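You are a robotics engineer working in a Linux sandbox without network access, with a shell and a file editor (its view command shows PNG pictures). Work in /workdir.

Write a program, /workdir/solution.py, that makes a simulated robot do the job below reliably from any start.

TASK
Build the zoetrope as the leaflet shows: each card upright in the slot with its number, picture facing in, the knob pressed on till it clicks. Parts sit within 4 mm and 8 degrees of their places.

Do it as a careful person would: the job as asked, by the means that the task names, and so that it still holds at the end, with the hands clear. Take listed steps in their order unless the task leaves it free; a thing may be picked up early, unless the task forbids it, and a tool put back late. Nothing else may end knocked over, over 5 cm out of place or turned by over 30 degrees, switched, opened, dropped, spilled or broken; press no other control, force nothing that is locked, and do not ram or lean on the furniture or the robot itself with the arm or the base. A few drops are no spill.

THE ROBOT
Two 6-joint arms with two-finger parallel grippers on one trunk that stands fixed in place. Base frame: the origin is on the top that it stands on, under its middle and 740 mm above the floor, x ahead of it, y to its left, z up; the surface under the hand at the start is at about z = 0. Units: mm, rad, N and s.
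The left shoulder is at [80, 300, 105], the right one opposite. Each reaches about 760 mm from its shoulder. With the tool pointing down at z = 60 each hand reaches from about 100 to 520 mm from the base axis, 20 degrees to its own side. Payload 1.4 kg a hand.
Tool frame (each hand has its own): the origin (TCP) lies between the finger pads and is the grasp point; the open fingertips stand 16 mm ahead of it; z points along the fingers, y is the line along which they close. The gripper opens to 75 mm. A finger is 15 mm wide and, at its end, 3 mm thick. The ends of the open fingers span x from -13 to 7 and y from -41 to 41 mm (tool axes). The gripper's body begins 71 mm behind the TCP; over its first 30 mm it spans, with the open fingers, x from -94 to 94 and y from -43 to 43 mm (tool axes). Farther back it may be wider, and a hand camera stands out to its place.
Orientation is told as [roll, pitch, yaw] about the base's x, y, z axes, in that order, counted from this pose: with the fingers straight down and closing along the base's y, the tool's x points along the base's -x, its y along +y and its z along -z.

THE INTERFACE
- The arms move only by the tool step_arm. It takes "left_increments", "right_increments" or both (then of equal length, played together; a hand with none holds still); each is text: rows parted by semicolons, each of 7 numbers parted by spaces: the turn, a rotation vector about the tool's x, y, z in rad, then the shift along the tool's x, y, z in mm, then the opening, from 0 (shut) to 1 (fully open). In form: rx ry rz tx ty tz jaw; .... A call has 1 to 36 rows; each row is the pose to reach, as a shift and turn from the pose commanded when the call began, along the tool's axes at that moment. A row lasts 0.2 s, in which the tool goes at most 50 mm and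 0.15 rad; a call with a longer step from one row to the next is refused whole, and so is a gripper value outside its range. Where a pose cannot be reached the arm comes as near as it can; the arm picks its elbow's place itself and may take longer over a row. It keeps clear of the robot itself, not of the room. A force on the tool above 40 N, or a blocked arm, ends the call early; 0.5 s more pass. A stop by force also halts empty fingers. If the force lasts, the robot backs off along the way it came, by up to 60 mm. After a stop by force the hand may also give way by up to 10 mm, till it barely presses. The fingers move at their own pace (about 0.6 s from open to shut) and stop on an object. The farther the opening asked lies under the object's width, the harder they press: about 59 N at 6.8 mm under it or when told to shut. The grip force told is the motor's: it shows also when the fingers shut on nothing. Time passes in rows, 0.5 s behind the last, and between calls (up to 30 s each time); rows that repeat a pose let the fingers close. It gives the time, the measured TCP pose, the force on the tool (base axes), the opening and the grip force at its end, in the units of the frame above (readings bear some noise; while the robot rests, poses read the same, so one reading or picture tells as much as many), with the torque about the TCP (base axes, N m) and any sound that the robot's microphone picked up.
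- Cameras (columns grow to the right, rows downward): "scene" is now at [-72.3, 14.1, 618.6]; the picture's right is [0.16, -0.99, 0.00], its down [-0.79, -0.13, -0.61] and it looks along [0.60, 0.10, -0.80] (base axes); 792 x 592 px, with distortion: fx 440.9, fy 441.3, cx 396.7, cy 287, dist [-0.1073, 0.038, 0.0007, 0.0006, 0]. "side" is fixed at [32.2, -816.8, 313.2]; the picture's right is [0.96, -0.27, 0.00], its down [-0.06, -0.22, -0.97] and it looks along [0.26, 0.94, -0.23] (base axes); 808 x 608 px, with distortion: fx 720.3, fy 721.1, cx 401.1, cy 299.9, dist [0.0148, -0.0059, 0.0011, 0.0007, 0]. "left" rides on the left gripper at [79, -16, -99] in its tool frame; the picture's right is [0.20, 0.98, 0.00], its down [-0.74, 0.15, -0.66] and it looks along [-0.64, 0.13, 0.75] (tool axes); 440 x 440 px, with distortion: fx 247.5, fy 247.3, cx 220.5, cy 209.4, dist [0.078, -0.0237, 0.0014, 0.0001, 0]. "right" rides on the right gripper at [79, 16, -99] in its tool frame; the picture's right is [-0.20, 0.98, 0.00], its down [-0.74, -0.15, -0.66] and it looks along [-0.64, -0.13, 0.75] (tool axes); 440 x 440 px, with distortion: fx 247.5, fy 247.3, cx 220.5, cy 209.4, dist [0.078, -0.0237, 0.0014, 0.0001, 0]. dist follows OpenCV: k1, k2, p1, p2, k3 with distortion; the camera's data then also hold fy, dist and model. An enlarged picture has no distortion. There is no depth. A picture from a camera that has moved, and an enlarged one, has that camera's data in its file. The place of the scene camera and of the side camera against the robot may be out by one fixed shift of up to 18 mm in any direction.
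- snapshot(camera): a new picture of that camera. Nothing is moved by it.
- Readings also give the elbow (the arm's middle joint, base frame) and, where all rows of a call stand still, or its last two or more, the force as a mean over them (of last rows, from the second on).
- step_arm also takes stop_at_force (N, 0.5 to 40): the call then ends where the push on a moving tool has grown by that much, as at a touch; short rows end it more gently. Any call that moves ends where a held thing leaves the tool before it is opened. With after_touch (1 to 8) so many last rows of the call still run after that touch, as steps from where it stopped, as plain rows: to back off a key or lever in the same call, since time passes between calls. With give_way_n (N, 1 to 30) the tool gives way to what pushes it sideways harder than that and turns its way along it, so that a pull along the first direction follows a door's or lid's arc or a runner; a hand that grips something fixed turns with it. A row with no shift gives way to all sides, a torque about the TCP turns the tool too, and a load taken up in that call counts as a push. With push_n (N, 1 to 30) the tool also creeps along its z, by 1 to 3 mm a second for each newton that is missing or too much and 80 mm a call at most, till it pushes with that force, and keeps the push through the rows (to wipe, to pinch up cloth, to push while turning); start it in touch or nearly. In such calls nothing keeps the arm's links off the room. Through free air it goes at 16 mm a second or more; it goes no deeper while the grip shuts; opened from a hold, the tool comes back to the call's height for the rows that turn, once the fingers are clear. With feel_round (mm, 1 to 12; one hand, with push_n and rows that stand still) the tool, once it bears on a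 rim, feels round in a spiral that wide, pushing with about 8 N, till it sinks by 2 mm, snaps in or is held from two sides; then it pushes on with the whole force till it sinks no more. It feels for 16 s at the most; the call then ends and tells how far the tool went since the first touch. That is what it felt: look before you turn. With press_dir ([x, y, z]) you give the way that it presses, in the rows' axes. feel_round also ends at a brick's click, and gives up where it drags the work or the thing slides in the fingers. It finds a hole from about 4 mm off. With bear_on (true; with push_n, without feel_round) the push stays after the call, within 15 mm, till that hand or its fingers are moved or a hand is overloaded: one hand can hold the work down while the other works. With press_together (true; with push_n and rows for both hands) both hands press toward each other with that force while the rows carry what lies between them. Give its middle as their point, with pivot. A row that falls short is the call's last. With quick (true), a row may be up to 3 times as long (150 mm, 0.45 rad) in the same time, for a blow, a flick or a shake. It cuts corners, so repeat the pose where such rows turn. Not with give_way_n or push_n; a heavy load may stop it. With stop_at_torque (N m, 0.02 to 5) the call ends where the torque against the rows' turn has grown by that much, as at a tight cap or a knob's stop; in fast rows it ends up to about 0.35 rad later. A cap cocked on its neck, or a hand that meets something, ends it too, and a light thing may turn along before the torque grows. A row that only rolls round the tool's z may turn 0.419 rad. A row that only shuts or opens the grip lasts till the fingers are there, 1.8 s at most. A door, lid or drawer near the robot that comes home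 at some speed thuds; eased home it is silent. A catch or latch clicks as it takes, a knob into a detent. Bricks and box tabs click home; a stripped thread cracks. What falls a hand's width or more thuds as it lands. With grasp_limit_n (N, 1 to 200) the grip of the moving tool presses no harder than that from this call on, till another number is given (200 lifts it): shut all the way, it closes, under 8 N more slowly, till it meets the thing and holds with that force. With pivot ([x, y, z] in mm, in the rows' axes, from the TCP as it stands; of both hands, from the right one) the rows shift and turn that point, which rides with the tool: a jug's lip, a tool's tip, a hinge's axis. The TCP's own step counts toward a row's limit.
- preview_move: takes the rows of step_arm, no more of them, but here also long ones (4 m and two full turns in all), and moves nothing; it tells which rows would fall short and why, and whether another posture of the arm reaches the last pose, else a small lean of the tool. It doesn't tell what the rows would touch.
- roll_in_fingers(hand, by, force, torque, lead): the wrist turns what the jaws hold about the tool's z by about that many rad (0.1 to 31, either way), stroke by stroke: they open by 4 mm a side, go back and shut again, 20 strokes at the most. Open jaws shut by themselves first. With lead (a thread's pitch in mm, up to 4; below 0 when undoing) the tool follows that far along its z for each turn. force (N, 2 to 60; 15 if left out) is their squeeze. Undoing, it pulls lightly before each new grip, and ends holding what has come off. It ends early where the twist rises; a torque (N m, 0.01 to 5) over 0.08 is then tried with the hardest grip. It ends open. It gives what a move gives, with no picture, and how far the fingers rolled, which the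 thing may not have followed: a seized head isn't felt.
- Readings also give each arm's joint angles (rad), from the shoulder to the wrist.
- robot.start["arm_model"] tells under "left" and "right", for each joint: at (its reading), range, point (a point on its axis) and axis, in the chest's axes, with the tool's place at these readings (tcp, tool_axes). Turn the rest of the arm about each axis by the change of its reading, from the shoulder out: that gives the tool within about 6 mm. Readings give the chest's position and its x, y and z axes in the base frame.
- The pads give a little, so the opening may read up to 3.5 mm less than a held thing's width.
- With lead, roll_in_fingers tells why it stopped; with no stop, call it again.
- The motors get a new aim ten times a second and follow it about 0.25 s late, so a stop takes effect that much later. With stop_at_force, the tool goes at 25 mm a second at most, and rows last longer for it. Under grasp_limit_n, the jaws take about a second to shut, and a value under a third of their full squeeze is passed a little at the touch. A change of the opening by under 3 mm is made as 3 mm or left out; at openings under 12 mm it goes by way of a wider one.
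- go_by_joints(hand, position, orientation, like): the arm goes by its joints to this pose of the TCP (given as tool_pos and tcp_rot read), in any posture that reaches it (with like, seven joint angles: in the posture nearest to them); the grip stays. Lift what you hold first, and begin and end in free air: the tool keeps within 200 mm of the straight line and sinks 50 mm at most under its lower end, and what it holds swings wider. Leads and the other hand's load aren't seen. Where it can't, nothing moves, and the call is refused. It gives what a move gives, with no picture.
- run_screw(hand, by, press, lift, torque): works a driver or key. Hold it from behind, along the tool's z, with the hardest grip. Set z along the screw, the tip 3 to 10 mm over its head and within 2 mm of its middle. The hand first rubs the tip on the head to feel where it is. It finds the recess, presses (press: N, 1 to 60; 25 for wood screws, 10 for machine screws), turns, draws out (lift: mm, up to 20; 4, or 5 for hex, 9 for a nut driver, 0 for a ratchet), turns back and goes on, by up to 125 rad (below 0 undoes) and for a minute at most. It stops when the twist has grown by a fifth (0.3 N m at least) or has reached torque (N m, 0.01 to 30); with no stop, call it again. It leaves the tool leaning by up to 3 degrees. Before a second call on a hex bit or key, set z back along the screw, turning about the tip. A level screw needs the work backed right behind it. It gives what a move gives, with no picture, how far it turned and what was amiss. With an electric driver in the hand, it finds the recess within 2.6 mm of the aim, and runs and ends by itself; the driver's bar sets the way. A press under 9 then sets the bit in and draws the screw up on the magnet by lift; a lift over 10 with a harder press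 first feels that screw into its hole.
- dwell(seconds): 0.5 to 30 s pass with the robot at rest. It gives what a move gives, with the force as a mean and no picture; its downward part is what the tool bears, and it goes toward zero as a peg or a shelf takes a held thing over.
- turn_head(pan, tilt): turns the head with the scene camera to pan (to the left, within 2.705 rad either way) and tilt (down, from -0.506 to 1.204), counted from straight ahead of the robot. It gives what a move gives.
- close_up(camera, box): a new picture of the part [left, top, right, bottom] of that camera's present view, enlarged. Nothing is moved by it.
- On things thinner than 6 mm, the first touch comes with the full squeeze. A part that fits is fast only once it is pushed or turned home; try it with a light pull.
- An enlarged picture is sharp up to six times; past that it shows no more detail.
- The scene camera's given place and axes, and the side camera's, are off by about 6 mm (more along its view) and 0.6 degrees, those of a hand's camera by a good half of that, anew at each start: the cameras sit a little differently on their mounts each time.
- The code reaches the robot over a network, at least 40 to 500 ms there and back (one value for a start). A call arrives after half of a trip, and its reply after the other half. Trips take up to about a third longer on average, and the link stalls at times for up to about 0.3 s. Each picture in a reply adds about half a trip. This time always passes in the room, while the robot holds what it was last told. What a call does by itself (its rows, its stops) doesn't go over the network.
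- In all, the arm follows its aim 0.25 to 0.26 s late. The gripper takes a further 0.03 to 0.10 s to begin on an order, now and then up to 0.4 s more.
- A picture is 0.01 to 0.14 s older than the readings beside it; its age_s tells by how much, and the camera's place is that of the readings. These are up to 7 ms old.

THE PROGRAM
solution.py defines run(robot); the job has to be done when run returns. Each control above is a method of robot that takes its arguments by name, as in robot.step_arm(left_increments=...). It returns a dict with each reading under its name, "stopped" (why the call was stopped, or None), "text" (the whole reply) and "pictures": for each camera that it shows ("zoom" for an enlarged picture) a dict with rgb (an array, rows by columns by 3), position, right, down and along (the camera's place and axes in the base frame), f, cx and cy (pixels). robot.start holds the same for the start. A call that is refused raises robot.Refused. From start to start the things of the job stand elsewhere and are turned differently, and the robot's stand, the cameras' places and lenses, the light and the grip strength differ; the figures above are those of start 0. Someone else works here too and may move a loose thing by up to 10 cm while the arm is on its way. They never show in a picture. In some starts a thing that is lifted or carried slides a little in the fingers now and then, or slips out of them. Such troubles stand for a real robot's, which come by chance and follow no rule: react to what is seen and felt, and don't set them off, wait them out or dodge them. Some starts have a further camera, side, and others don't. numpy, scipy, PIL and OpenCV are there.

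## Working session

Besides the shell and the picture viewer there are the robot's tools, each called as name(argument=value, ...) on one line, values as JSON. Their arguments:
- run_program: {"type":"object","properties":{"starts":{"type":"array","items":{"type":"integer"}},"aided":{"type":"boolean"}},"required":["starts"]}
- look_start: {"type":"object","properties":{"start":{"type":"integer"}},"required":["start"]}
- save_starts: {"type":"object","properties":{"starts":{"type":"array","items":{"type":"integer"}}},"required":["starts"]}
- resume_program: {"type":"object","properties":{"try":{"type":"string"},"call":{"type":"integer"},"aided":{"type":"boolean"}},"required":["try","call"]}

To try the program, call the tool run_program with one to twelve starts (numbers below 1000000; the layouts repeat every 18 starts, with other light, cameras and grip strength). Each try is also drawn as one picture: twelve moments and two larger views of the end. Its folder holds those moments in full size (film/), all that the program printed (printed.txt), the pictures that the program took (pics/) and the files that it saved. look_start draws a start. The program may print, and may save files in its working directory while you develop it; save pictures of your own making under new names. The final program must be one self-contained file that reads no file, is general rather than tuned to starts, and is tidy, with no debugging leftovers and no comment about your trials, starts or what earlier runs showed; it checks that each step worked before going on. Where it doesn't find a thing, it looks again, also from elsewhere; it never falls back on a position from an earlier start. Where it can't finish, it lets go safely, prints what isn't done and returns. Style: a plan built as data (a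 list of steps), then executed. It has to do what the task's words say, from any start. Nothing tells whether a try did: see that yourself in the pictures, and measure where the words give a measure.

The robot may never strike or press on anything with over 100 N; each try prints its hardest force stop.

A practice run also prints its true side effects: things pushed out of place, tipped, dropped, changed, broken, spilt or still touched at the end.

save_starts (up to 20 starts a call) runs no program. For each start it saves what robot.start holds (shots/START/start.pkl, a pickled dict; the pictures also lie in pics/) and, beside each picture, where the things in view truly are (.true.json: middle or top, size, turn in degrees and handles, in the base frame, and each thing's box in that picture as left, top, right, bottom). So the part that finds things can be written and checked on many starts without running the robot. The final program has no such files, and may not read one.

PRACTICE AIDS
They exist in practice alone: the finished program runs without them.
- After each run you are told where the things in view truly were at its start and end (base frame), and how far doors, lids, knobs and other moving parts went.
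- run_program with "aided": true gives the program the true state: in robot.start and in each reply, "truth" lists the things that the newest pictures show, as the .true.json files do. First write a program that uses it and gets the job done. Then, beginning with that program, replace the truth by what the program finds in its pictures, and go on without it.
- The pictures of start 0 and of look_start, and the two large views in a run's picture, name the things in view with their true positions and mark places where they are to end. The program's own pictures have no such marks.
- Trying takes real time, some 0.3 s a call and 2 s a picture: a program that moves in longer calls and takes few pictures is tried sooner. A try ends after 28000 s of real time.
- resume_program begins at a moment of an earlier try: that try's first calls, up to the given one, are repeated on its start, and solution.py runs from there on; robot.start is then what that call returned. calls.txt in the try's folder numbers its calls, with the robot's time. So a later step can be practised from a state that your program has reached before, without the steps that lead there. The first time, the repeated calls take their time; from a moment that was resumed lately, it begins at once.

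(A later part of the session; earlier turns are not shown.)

```bash
cd /workdir && ls && wc -l src/* && ls runs | tail -20 && cat build.sh
```

```text
bak
build.sh
devlog.py
e1.py
e2.py
e3.py
e4.py
e5.py
ed.py
fall.py
final.py
ins.py
lg.sh
lint.py
mont.py
off.py
ov.py
ov2.py
pic.sh
pics
runs
seg.sh
shots
solution.py
src
start0
t1.py
t10.py
t11.py
t12.py
t13.py
t14.py
t15.py
t16.py
t17.py
t18.py
t19.py
t2.py
t20.py
t3.py
t4.py
t40.py
t41.py
t42.py
t5.py
t50.py
t51.py
t6.py
t60.py
t61.py
t62.py
t63.py
t64.py
t65.py
t66.py
t7.py
t70.py
t71.py
t72.py
t73.py
t74.py
t8.py
t9.py
v
x1.py
x2.py
x3.py
x4.py
x5.py
x6.py
x7.py
xlib.py
   147 src/a_kin.py
   246 src/b_view.py
   107 src/c_fit.py
   251 src/d_kit.py
   113 src/e_belief.py
   262 src/f_rig.py
   152 src/g_eyes.py
   325 src/g_find.py
   281 src/h_plan.py
   613 src/i_job.py
  2497 total
020_start44
020_start45
021_start0
021_start10
021_start13
021_start6
022_start0
022_start13
023_start0
023_start10
023_start13
023_start6
024_start10
024_start12
024_start13
024_start14
025_start10
025_start11
025_start12
025_start9
#!/bin/bash
# usage: build.sh [python line appended]
cd /workdir; cat src/a_kin.py src/b_view.py src/c_fit.py src/d_kit.py src/e_belief.py src/f_rig.py src/g_eyes.py src/g_find.py src/h_plan.py src/i_job.py > final.py
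if [ "$1" = final ]; then cp final.py solution.py; else (cat final.py devlog.py; echo "$1") > solution.py; fi
python3 -c "exec(open('final.py').read())"
python3 lint.py
```

```bash
cd /workdir && cat src/i_job*
```

```text
# ---------------------------------------------------------------- taking and putting down

GRIP_FORCE, LIGHT_GRIP = 40, 8


class Handler(Planner):
    """Picks parts up and lets them go, and gets back to a safe state after trouble."""

    def lose(self, name, why):
        side = self.holder(name)
        if side:
            self.arms[side].held = None
            self.belief.attach(name, "board")
        self.belief.shape.pop(name, None)
        self.last_seen[name] = self.at(name)[:3, 3]
        raise Trouble(f"the {name} {why}")

    def miss(self, name, why):
        """Gives up on a part's place, unless it is in a hand, where `recover` checks on it."""
        if self.holder(name):
            raise Trouble(f"the {name} {why}")
        self.lose(name, why)

    def rise(self, side, height, **options):
        """Lifts a hand, and at least far enough for it and its load to be off the spindle."""
        held = self.arms[side].held
        spindle = self.spindle_over(self.at(held)[:3, 3] if held else apply(self.at(side), PAD))
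        self.line(side, raised(self.at(side), max(height, spindle + 14)), **options)

    def stand_by(self, side, busy):
        self.watch_from(other(side), apply(self.at("stand"), EZ * 110), busy)

    def reach_round(self, grasp, seen_by):
        """Brings the open fingers round a part, by sight. False if the part isn't there."""
        name, side, fingers = grasp.name, grasp.side, hand_shape(grasp.opening)
        _, across, ahead = (self.at(name) @ grasp.tool)[:3, :3].T
        away = -ahead if self.holder(name) else unit(EZ - across[2] * across)

        def over(height):
            T = self.at(name) @ grasp.tool
            return frame(None, away * (height + np.clip(0.7 - self.headroom([(T, fingers)]), 0, 2.5))) @ T

        pads = apply(over(0), PAD)
        body = apply(self.at(name), np.vstack([circle(PARTS[name].width / 2, z) for z in (0, PARTS[name].height)]))
        clear = max(((body - pads) @ away).max(), self.spindle_over(pads)) + 11
        self.travel(side, over(clear + 18), grasp.opening)
        idle = max(self.reply[side + "_ft_force"][2], 0)
        for stage in range(5):
            if name not in self.look(side, *seen_by, frame_by=None if "disc" in seen_by else apply(self.at(name), PARTS[name].shape.cloud)):
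                return False
            miss = (np.abs(apply(inv(self.at(side)) @ over(0), PAD) - PAD) / (2.0, 1.5, 3.0 if grasp.width == CARD_THICK else 1.3)).max()
            last = stage == 4 or self.reply[side + "_ft_force"][2] > idle + 9
            if miss < 1 + 1.5 * last:
                return True
            if last or self.headroom([(over(0), fingers)]) < -1:
                raise Trouble(f"the fingers don't get round the {name} that way")
            if stage:
                self.line(side, over(0), pace=12 if miss > 5 else 5, free=False)
            elif self.belief.deviation(side, name) < 2.5:
                self.line(side, over(clear), over(0), pace=14, free=False)
            else:
                self.line(side, over(clear), pace=14)

    def reach_for(self, grasp):
        name = grasp.name
        if not self.reach_round(grasp, ["disc", name] if self.belief.parent[name] == "disc" else [name, "board"]):
            self.miss(name, "is not where it was")

    def take(self, grasp):
        """Shuts a hand on a part."""
        name, side, belief = grasp.name, grasp.side, self.belief
        self.reach_for(grasp)
        for press in (2, 0.5, -1):
            if grasp.by_edges:
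                self.line(side, raised(self.at(name) @ grasp.tool, -press), pace=3, free=False, rest=2)
            self.grip(side, 0, grasp_limit_n=LIGHT_GRIP if grasp.by_edges else GRIP_FORCE)
            if self.arms[side].width < grasp.width + 0.5:
                break
        if abs(self.arms[side].width + 1.2 - grasp.width) > min(3, grasp.width / 2):
            self.miss(name, "was missed")
        giver, self.arms[side].held, self.arms[side].held_width = self.holder(name), name, grasp.width
        belief.attach(name, side)
        belief.loosen(name, doubt_of(0.04, 1.0) * (6 if grasp.by_edges else 1))
        if giver:
            self.open_hand(giver)

    def pick(self, name, grasp):
        side = grasp.side
        if grasp.turned_over:
            self.belief.shift(name, other_way_up(name))
        self.failed_grasps.append((side, self.at(name) @ grasp.tool))
        self.stand_by(side, [raised(T, rise) @ grasp.tool for T, rise in ((self.at(name), 0), (self.at(name), 60), (grasp.goal, 100), (grasp.goal, 0))])
        self.take(grasp)
        low = self.at(side)
        self.rise(side, 30, pace=14, free=False, rest=0)
        self.check_hold(side)
        if grasp.width != CARD_THICK and not self.look(side, name):
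            self.line(side, raised(low, 2), pace=10, free=False)
            self.lose(name, "doesn't show in the fingers")
        self.failed_grasps.pop()
        self.spare_room = SPARE_ROOM

    def drag(self, grasp):
        """Draws a part along under the fingertips; where it ends has to be seen afresh."""
        name, side = grasp.name, grasp.side
        shift = (grasp.goal - self.at(name))[:3, 3]
        self.failed_grasps.append((side, self.at(name) @ grasp.tool))
        self.park(other(side))
        self.reach_for(grasp)
        start = raised(self.at(name) @ grasp.tool, -4)
        self.last_seen[name] = self.at(name)[:3, 3] + shift
        if name in CARDS:
            tip, foot = (apply(self.at(name), X)[:, 2].min() for X in (apply(grasp.tool, FINGERTIP), ANY_CARD.cloud))
            shift[2] -= min(tip - foot - CARD_THICK, 7)
        self.line(side, start, frame(None, shift) @ start, pace=4, free=False)
        self.rise(side, 45, pace=14, free=False)

    def pick_or_drag(self, name, grasp):
        """Picks a part up, unless there is no grasp or only an awkward one and it can be drawn into the open."""
        awkward = not grasp or grasp.cost > (17 if name in CARDS else 27)
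        drag = awkward and self.belief.parent[name] != "stand" and self.choose_drag(name)
        if drag:
            self.drag(drag)
        elif grasp:
            self.pick(name, grasp)
        else:
            self.last_seen[name], self.spare_room = self.at(name)[:3, 3], self.spare_room - 3
            self.withdraw()
            raise Trouble(f"the {name} lies where no hand can take it")

    def hand_over(self, name, cases):
        """Passes a part to the other hand, which takes it by its top. If that can't be, it is laid in the open to be taken anew."""
        giver, grasp = self.holder(name), self.meeting(name, cases)
        if not grasp:
            return self.set_aside(giver)
        self.park(grasp.side)
        self.travel(giver, self.hand_for(giver, grasp.goal))
        self.belief.loosen(name, self.slippage(name))
        for camera in (giver, "scene"):
            self.look(camera, name)
        self.take(grasp)
        self.line(giver, self.at(giver) @ BACK, pace=14, free=False)
        self.check_hold(grasp.side)
        self.park(giver)

    def check_hold(self, side):
        arm = self.arms[side]
        if arm.width < 0.6 * arm.held_width - 0.8:
            self.lose(arm.held, "is not in the fingers")

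    def hand_for(self, side, goal):
        return goal @ inv(self.belief.place[self.arms[side].held])

    def carry(self, side, *goals, **options):
        self.line(side, *(self.hand_for(side, goal) for goal in goals), **options)

    def open_hand(self, side):
        self.arms[side].held = None
        self.grip(side, min(self.arms[side].width + 13, FULL_OPENING))

    def let_go(self, side, parent, T, doubt):
        self.belief.put(self.arms[side].held, parent, T, doubt)
        self.open_hand(side)
        self.rise(side, 30, pace=20, rest=1, free=False)

    def put_down(self, side, goal):
        name = self.arms[side].held
        self.travel(side, self.hand_for(side, raised(goal, 28)))
        self.check_hold(side)
        self.sight(self.take_bearings(side), name, 0.5)
        self.look("scene", name)
        self.carry(side, raised(goal, 14), raised(goal, -1 - min(self.belief.deviation("board", name), 4)), pace=7, free=False)
        self.let_go(side, "board", inv(self.at("board")) @ goal, doubt_of(0.03, 4))
        if not self.look(side, name):
            self.lose(name, "didn't stay where it was put")

    def set_aside(self, side):
        """Puts a held part down on a free spot, in the way that it rests best."""
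        name = self.arms[side].held
        hanging = DOWN @ self.belief.place[name][:3, :3]
        resting = [rot(EY * s * math.pi / 2) for s in (-1, 1)] if name in CARDS else [np.eye(3)]
        for R, spot in product((*resting, hanging), self.free_spots(name)):
            grasp = self.choose(name, self.lying_at(name, spot, R))
            if grasp:
                return self.put_down(side, grasp.goal)
        raise Trouble(f"there is no room to put the {name} down")

    def fetch(self, name, goals):
        """Gets a part into a hand in a way that suits one of the goals, and gives that grasp."""
        for _ in range(6):
            if name in self.last_seen:
                self.find(name)
            side, grasp = self.holder(name), self.choose(name, goals)
            if not side:
                detour = not grasp and self.detour(name, goals)
                self.pick_or_drag(name, grasp or detour or self.choose_any(name))
                if self.holder(name) and grasp:
                    return grasp
                if self.holder(name) and detour:
                    self.put_down(detour.side, detour.goal)
            elif grasp:
                return grasp
            elif self.arms[side].held_width == STEM:
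                places = [goals] + [self.lying_at(name, spot) for spot in self.free_spots(name)]
                self.hand_over(name, [(place, None, self.rater([name])) for place in places])
            else:
                self.set_aside(side)
        raise Trouble(f"the {name} won't lie so that it can be taken")

    def recover(self):
        """Opens empty fingers and draws back a hand that is among the things, so that a step can begin again."""
        for side in sorted(SIDES, key=lambda side: bool(self.arms[side].held)):
            arm = self.arms[side]
            with suppress(Trouble):
                if arm.held:
                    self.check_hold(side)
            with suppress(Trouble, self.robot.Refused):
                if not arm.held and arm.jaw == 0:
                    self.open_hand(side)
                self.ease_off(side)
                if math.dist(*(self.at(hand)[:3, 3] for hand in SIDES)) < 80:
                    self.line(side, self.at(side) @ BACK, pace=14, free=False)
                elif self.room(side, self.belief.joints[side], self.obstacles([arm.held]), arm.width) < 25:
                    self.rise(side, 35, pace=14, free=False)
            with suppress(self.robot.Refused):
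                if not arm.in_step:
                    self.take_aim(side)

    def free_hands(self):
        for side in SIDES:
            if self.arms[side].held:
                self.set_aside(side)

    def withdraw(self):
        for side in sorted(SIDES, key=lambda side: -self.at(side)[2, 3]):
            with suppress(Trouble):
                self.park(side)
        for side in SIDES:
            self.park(side)


# ---------------------------------------------------------------- the steps

MOUTH = DISC_TOP - SLOT_FLOOR
IN_SLOT, ON_SEAT = doubt_of((0.04, 0.04, 0.02), (0.3, 1.2, 1.0)), doubt_of((0.01, 0.01, 0.05), (0.3, 0.3, 2.5))


class Builder(Handler):
    """The steps of the job. Each checks its result, and can be run again after trouble."""

    def __init__(self, robot):
        super().__init__(robot)
        self.disturbed = set()

    def wake(self):
        """Clears the view, and finds how each hand's camera sits by its own fingers."""
        for side, arm in self.arms.items():
            self.take_aim(side, 40)
            for jaw in (FULL_OPENING, 16):
                if jaw != arm.jaw:
                    self.park(side, jaw=jaw)
                self.sight(self.picture(side, apply(self.at(side), hand_shape(arm.width).rows[:, :3]), 10), side, 0.45)

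    def calibrate(self):
        """Ties each arm to the board by a look at the stand."""
        point, cloud = apply(self.at("stand"), EZ * 110), self.obstacles(["board"])

        def cost(side, T):
            return self.strain(side, T, FULL_OPENING, cloud) + max(130 - T[2, 3], 0) + 250 / math.dist(T[:3, 3], point)

        for side in SIDES:
            self.travel_to_best(self.viewpoints([side], point, (-0.6, 0, 0.6), (0.45, 0.6), (270, 330, 400, 470)), cost)
            if "stand" not in self.look(side, "stand", "board"):
                raise Trouble(f"the {side} camera doesn't see the stand")

    def find_parts(self):
        chart = self.chart("scene")
        for name in ("disc", "ring", "collar", "sleeve", "knob", "washer"):
            if name not in self.belief.shape:
                self.find(name, chart)
                chart = self.chart("scene") if PARTS[name].patch > 50 else chart

    def misfit(self, name, goal):
        """How far a part's foot is off a goal, in the goal's axes."""
        return (inv(goal) @ self.at(name))[:3, 3]

    def fell_into_place(self, name, parent, T, doubt):
        """Whether a part that went missing over its place is seen in it."""
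        if name not in self.last_seen or math.dist(self.last_seen[name][:2], (self.at(parent) @ T)[:2, 3]) > 10:
            return False
        self.belief.put(name, parent, T, doubt, PARTS[name].shape)
        for camera in CAMERAS:
            view = self.view_of(camera, parent, name)
            if self.sight(view, parent) and self.sight(view, name, 0.65):
                del self.last_seen[name]
                return True
        del self.belief.shape[name]
        return False

    # The parts on the spindle

    def on_spindle(self, turn, height, aside=0.0):
        return self.at("stand") @ frame(rot(EZ * turn), EZ * height + aside)

    def seat_of(self, name):
        return raised(spun(bearing(self.belief.between("stand", name)[0][:3, 0])), PARTS[name].seat)

    def gauge(self, name, side, wide=False):
        """Where a part's foot is against the stand's, seen from two or three sides."""
        X = apply(self.at(name), PARTS[name].shape.cloud * ((0.4, 0.4, 1) if name == "ring" else 1))
        X = np.vstack([X, apply(self.at("stand"), np.outer((0 if name == "disc" else 90, SPINDLE_TIP), EZ))])
        below, seen = STACK[2 - (wide and name == "ring"):STACK.index(name)], []
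        for camera in (side, other(side), "scene"):
            if name not in seen or self.belief.deviation("stand", name) > 0.45 + 0.5 * wide:
                seen += self.look(camera, "stand", *below, name, frame_by=None if wide else X)
        if name not in seen:
            self.miss(name, "is not to be seen at the spindle")
        return self.misfit(name, self.at("stand"))

    def lower_onto_spindle(self, name):
        """Fetches a part and takes it down the spindle as far as the hand has room. Gives that hand."""
        part = PARTS[name]
        spokes = bearing(self.belief.place["disc"][:3, 0]) + np.arange(3) * part.period
        turns = spokes if name == "ring" else [bearing(turn[:3, 0]) for turn in ROUND]
        grasp = self.fetch(name, [self.on_spindle(turn, part.seat) for turn in turns])
        side, turn, entry = grasp.side, bearing((inv(self.at("stand")) @ grasp.goal)[:3, 0]), SPINDLE_TIP - part.recess
        self.travel(side, self.hand_for(side, self.on_spindle(turn, SPINDLE_TIP + 20)))
        self.stand_by(side, [self.hand_for(side, grasp.goal)])
        self.check_hold(side)
        self.belief.loosen(name, doubt_of(0.02, 0.5))
        self.gauge(name, side, wide=True)
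        inside, aside = max(entry - 10, part.seat + 3), np.zeros(3)
        for attempt in range(5):
            for _ in range(4):
                self.carry(side, self.on_spindle(turn, entry + 3, aside), pace=7, rest=2)
                if norm((self.gauge(name, side) - aside)[:2]) < 1.0:
                    break
            self.carry(side, self.on_spindle(turn, inside, aside), pace=3.5, free=False, rest=1 + 2 * bool(attempt), press=min(attempt, 2) * 1.5)
            off = self.gauge(name, side)
            if off[2] < max(entry - 5, inside + 3):
                break
            aside = -1.5 * unit(off * (1, 1, 0)) if attempt == 1 else rot(EZ * 2 * math.pi / 3) @ aside
        else:
            raise Trouble(f"the {name} doesn't go on the spindle")
        low = max(part.seat + 3, SPINDLE_TIP - free_length(name, inv(self.belief.place[name])))
        if inside - low > 45:
            self.carry(side, self.on_spindle(turn, low + 25), pace=14, free=False, rest=1)
            self.gauge(name, side)
        self.carry(side, self.on_spindle(turn, low), pace=8, free=False)
        return side

    def check_seat(self, name, side):
        for camera in (side, other(side)):
            if -5 < self.gauge(name, camera, wide=True)[2] - PARTS[name].seat < 2.5:
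                return
            self.belief.loosen(name, ON_SEAT)
        raise Trouble(f"the {name} is not down on its seat")

    def thread(self, name):
        side = min(SIDES, key=lambda side: math.dist(self.at(side)[:3, 3], self.at(name)[:3, 3]))
        if not self.fell_into_place(name, "stand", self.seat_of(name), ON_SEAT):
            side = self.lower_onto_spindle(name)
            self.let_go(side, "stand", self.seat_of(name), ON_SEAT)
        self.check_seat(name, side)

    def clicked(self):
        return "snap" in self.heard or "click" in self.heard

    def press_on(self, name):
        if self.clicked() and self.belief.parent[name] == "stand":
            return
        self.heard = ""
        self.fell_into_place(name, "stand", raised(self.seat_of(name), 3), ON_SEAT)
        side = self.lower_onto_spindle(name)
        home = self.belief.joints_for(side, raised(self.at(side), PARTS[name].seat - self.misfit(name, self.at("stand"))[2]))
        with suppress(Trouble):
            for press in np.arange(2, 15, 1.5):
                if not self.clicked() and norm(self.reply[side + "_ft_force"]) < 33:
                    self.drive(side, [home], free=False, press=press, start=home)
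        with suppress(Trouble):
            self.drive(side, [home], free=False, start=home)
        self.let_go(side, "stand", self.seat_of(name), ON_SEAT)
        self.check_seat(name, side)
        if not self.clicked():
            raise Trouble(f"the {name} didn't click")

    # The cards

    def cards_in_disc(self):
        off = {name: inv(SLOTS[name]) @ self.belief.place[name] for name in CARDS if self.belief.parent[name] == "disc"}
        return [name for name, T in off.items() if name not in self.last_seen and T.diagonal().min() > 0.75 and norm(T[:3, 3]) < 15]

    def turn_disc(self, angle):
        """Turns the disc by its hub."""
        for _ in range(6):
            if abs(angle) < 0.14:
                return
            stroke, rate = angle / math.ceil(abs(angle) / 2.2), self.rater([arm.held for arm in self.arms.values()])
            grasps = [Grasp("disc", side, turn @ grip_frame(30, lean)) for side, lean, turn in product(self.empty_hands(), LEANS[3:12], ROUND)]
            for stroke in (stroke, stroke / 2, stroke / 4):
                grasp = cheapest(replace(g, cost=sum(rate(g, self.at("disc") @ spun(a), 95) for a in (0, stroke))) for g in grasps)
                if grasp and grasp.cost < 14:
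                    break
            if not grasp:
                break
            side, tool = grasp.side, grasp.tool
            self.stand_by(side, [self.at("disc") @ spun(a) @ tool for a in (0, stroke, stroke / 2)])
            if not self.reach_round(grasp, ["disc", "sleeve"]):
                break
            self.grip(side, 0, grasp_limit_n=15)
            start = self.belief.place["disc"]
            self.line(side, *(self.at("disc") @ spun(a) @ tool for a in np.linspace(0, stroke, 12)[1:]), pace=38, free=False, rest=2)
            self.grip(side, grasp.opening)
            self.belief.shift("disc", spun(stroke), doubt_of((0.003, 0.003, 0.06), 0))
            self.look(side, "disc", "sleeve")
            self.line(side, raised(self.at("disc") @ tool, 85), pace=25, rest=1, free=False)
            self.look(side, "disc", "sleeve")
            angle = wrap(angle - bearing((inv(start) @ self.belief.place["disc"])[:3, 0]))
        raise Trouble("the disc can't be turned")

    def bring_slot_round(self, name):
        """Turns the disc, unless a card goes in easily as it stands, so that it and the next few do. False if no turn helps."""
        count, grasp = len(ROUND), self.choose(name, [self.slot(name)])
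        if grasp and grasp.cost < 8:
            return True
        grasps = [self.choose(name, *case) for case in self.turnings(name)]
        costs = np.array([grasp.cost if grasp else math.inf for grasp in grasps])
        easy = costs < costs.min() + 2.0
        if easy.any() and costs[0] > costs.min() + 3.5:
            def run_of(k):
                following = [(k - 2 * step) % count for step in range(min(4, len(CARDS) - CARDS.index(name)))]
                return np.cumprod(easy[following]).sum() - 0.02 * np.minimum(costs[following], 20).sum() - 0.02 * min(k, count - k)
            self.turn_disc(wrap(max(range(count), key=run_of) * 2 * math.pi / count))
        return easy.any()

    def fetch_card(self, name):
        """Gets a card into a hand by its top, and its slot within that hand's reach."""
        for _ in range(8):
            if name in self.last_seen:
                self.find(name)
            held = self.holder(name) and Grasp(name, self.holder(name), inv(self.belief.place[name]))
            if not (held and (held.by_edges or apply(held.tool, PAD)[2] < 35)) and self.bring_slot_round(name):
                break
            if held:
                self.hand_over(name, self.turnings(name))
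            else:
                self.pick_or_drag(name, self.choose_any(name))
        else:
            raise Trouble(f"the {name} can't be got hold of")
        grasp = self.choose(name, [self.slot(name)])
        if not grasp:
            raise Trouble(f"the slot of the {name} is out of reach")
        if self.holder(name):
            self.stand_by(grasp.side, [raised(grasp.goal, rise) @ grasp.tool for rise in (100, 0)])
        else:
            self.pick(name, grasp)
        return grasp.side

    def see_cards(self, names, spin, least_facing=0.2):
        """Looks at the disc and some cards with every camera, those that face a card first. Gives the cards that are plainly missing."""
        self.belief.loosen("disc", doubt_of((0.002, 0.002, spin), 0))
        views = [self.view_of(camera, "disc", *names) for camera in CAMERAS]
        views, missing = [view for view in views if self.sight(view, "disc")], []
        for name in names:
            worth = {view: self.facing(view.camera, name) * self.in_view(view, name) ** 2 for view in views}
            useful, fit = [view for view in views if self.facing(view.camera, name) >= least_facing], 0.0
            for view in sorted(useful, key=worth.get, reverse=True):
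                fit = max(fit, self.sight(view, name, 0.45, may_have_moved=fit < 0.7))
            if not fit and any(self.in_view(view, name) > 0.6 for view in useful):
                missing.append(name)
        return missing

    def insert(self, name):
        self.disturbed |= {card for card in CARDS if math.dist(SLOTS[card][:3, 3], SLOTS[name][:3, 3]) < 2.5 * CARD_WIDTH}
        side, belief = self.fetch_card(name), self.belief

        def near(out, up):
            return self.slot(name) @ frame(None, (out, 0, up))

        def gauge(spin):
            self.check_hold(side)
            belief.loosen(name, 0.05 * self.slippage(name))
            self.see_cards([name], spin)
            return self.misfit(name, self.slot(name))

        self.travel(side, self.hand_for(side, near(24, MOUTH + 20)))
        self.stand_by(side, [self.hand_for(side, near(0, 0))])
        self.check_hold(side)
        belief.loosen(name, self.slippage(name))
        if self.see_cards([name], 0.02, 0):
            raise Trouble(f"the {name} is not to be seen at its slot")
        way = [near(7, MOUTH + 4)]
        for _ in range(3):
            for _ in range(4):
                self.carry(side, *way, near(0, MOUTH + 2.5), pace=7, rest=2)
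                way, off = [], gauge(0.01)
                if norm(off[:2]) > 4.5:
                    raise Trouble(f"the {name} is not over its slot")
                if (np.abs(off[:2]) < (1.2, 0.9)).all():
                    break
            self.carry(side, near(0, 0.5), pace=2.5, free=False, rest=1)
            height = gauge(0.04)[2]
            if 4 < height < MOUTH - 2:
                self.carry(side, near(0, 0.5), pace=2.5, free=False, rest=3, press=1)
                height = gauge(0.04)[2]
            if height < 4:
                return self.let_go(side, "disc", SLOTS[name], IN_SLOT)
            way = [raised(self.at(name), 3)]
        raise Trouble(f"the {name} doesn't go into its slot")

    def skew(self, name):
        """How far a card in the disc is from standing right, as a share of what will pass."""
        corners = block([0], (-CARD_WIDTH / 2, CARD_WIDTH / 2), (0, CARD_HEIGHT))
        return np.abs((apply(inv(SLOTS[name]) @ self.belief.place[name], corners) - corners) / (6.0, 3.4, 3.0)).max()

    def suspects(self, names):
        """Those of some cards that seem askew in their slots, and those that seem to be gone."""
        for name in names:
            self.belief.put(name, "disc", SLOTS[name], IN_SLOT)
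        missing = self.see_cards(names, 0.03) if names else []
        return [name for name in names if self.skew(name) > 1], missing

    def askew_cards(self):
        """Looks at the cards that a hand has been near, and from close by at any that seem wrong. Gives those that are askew."""
        askew, missing = self.suspects([name for name in self.cards_in_disc() if name in self.disturbed])
        self.disturbed = {*askew, *missing}
        for name in askew + missing:
            with suppress(Trouble):
                self.go_to_see(name)
            askew, missing = self.suspects([name])
            if missing:
                self.lose(name, "is not in its slot")
            if not askew:
                self.disturbed.remove(name)
        return sorted(self.disturbed)

    def room_over_slot(self, name):
        others = [apply(self.belief.place[card], PARTS[card].shape.cloud) for card in self.cards_in_disc() if card != name]
        return min((gap([(SLOTS[name], PARTS[name].shape)], cloud, 1.0) for cloud in others), default=1.0)

    def stand_cards(self, *names):
        """Stands some cards in their slots, and stands up again any that are pushed askew."""
        for _ in range(len(names) + 4):
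            for name in names:
                self.fell_into_place(name, "disc", SLOTS[name], IN_SLOT)
            wrong = self.askew_cards() + [name for name in names if name not in self.cards_in_disc()]
            if not wrong:
                return
            self.insert(max(wrong, key=lambda name: (self.room_over_slot(name), bool(self.holder(name)))))
        raise Trouble("the cards don't stay upright")

    def check_cards(self):
        self.disturbed = set(CARDS)
        self.stand_cards(*CARDS)

    def check_whole(self):
        self.disturbed = set(CARDS)
        wrong = self.askew_cards()
        wrong += [name for name in ("disc", "ring", "knob") if abs(self.gauge(name, "left", wide=True)[2] - PARTS[name].seat) > 3]
        if wrong:
            raise Trouble(f"out of place: {', '.join(wrong)}")


# ---------------------------------------------------------------- the plan

@dataclass(frozen=True)
class Step:
    aim: str
    action: callable
    arguments: tuple = ()
    attempts: int = 8
    made_up_later: bool = False


PLAN = [
    Step("clear the view and check the hands' cameras", Builder.wake),
    Step("find the stand and the board", Builder.find_board),
    Step("find and read the cards", Builder.find_cards),
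    Step("find the other parts", Builder.find_parts),
    Step("look at the stand with each hand", Builder.calibrate),
    *(Step(f"put the {name} on the spindle", Builder.thread, (name,)) for name in ("collar", "disc", "sleeve")),
    *(Step(f"stand {name} in its slot", Builder.stand_cards, (name,), attempts=5, made_up_later=True) for name in CARDS),
    Step("see that all the cards stand in their slots", Builder.check_cards),
    *(Step(f"put the {name} on the spindle", Builder.thread, (name,)) for name in ("ring", "washer")),
    Step("press the knob on till it clicks", Builder.press_on, ("knob",)),
    Step("check the finished zoetrope", Builder.check_whole, attempts=2),
]
LET_GO = Step("put down what the hands hold", Builder.free_hands, attempts=4)
WITHDRAW = Step("take the hands clear", Builder.withdraw, attempts=4)


def carry_out(builder, step):
    for _ in range(step.attempts):
        try:
            step.action(builder, *step.arguments)
            return True
        except (Trouble, builder.robot.Refused) as trouble:
            print(f"{step.aim}: {trouble}")
            builder.recover()
    return False


def run(robot):
    builder = Builder(robot)
    for k, step in enumerate(PLAN):
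        if not carry_out(builder, step):
            carry_out(builder, LET_GO)
            if not step.made_up_later:
                print("Not done: " + "; ".join(step.aim for step in PLAN[k:]))
                break
    carry_out(builder, WITHDRAW)
```

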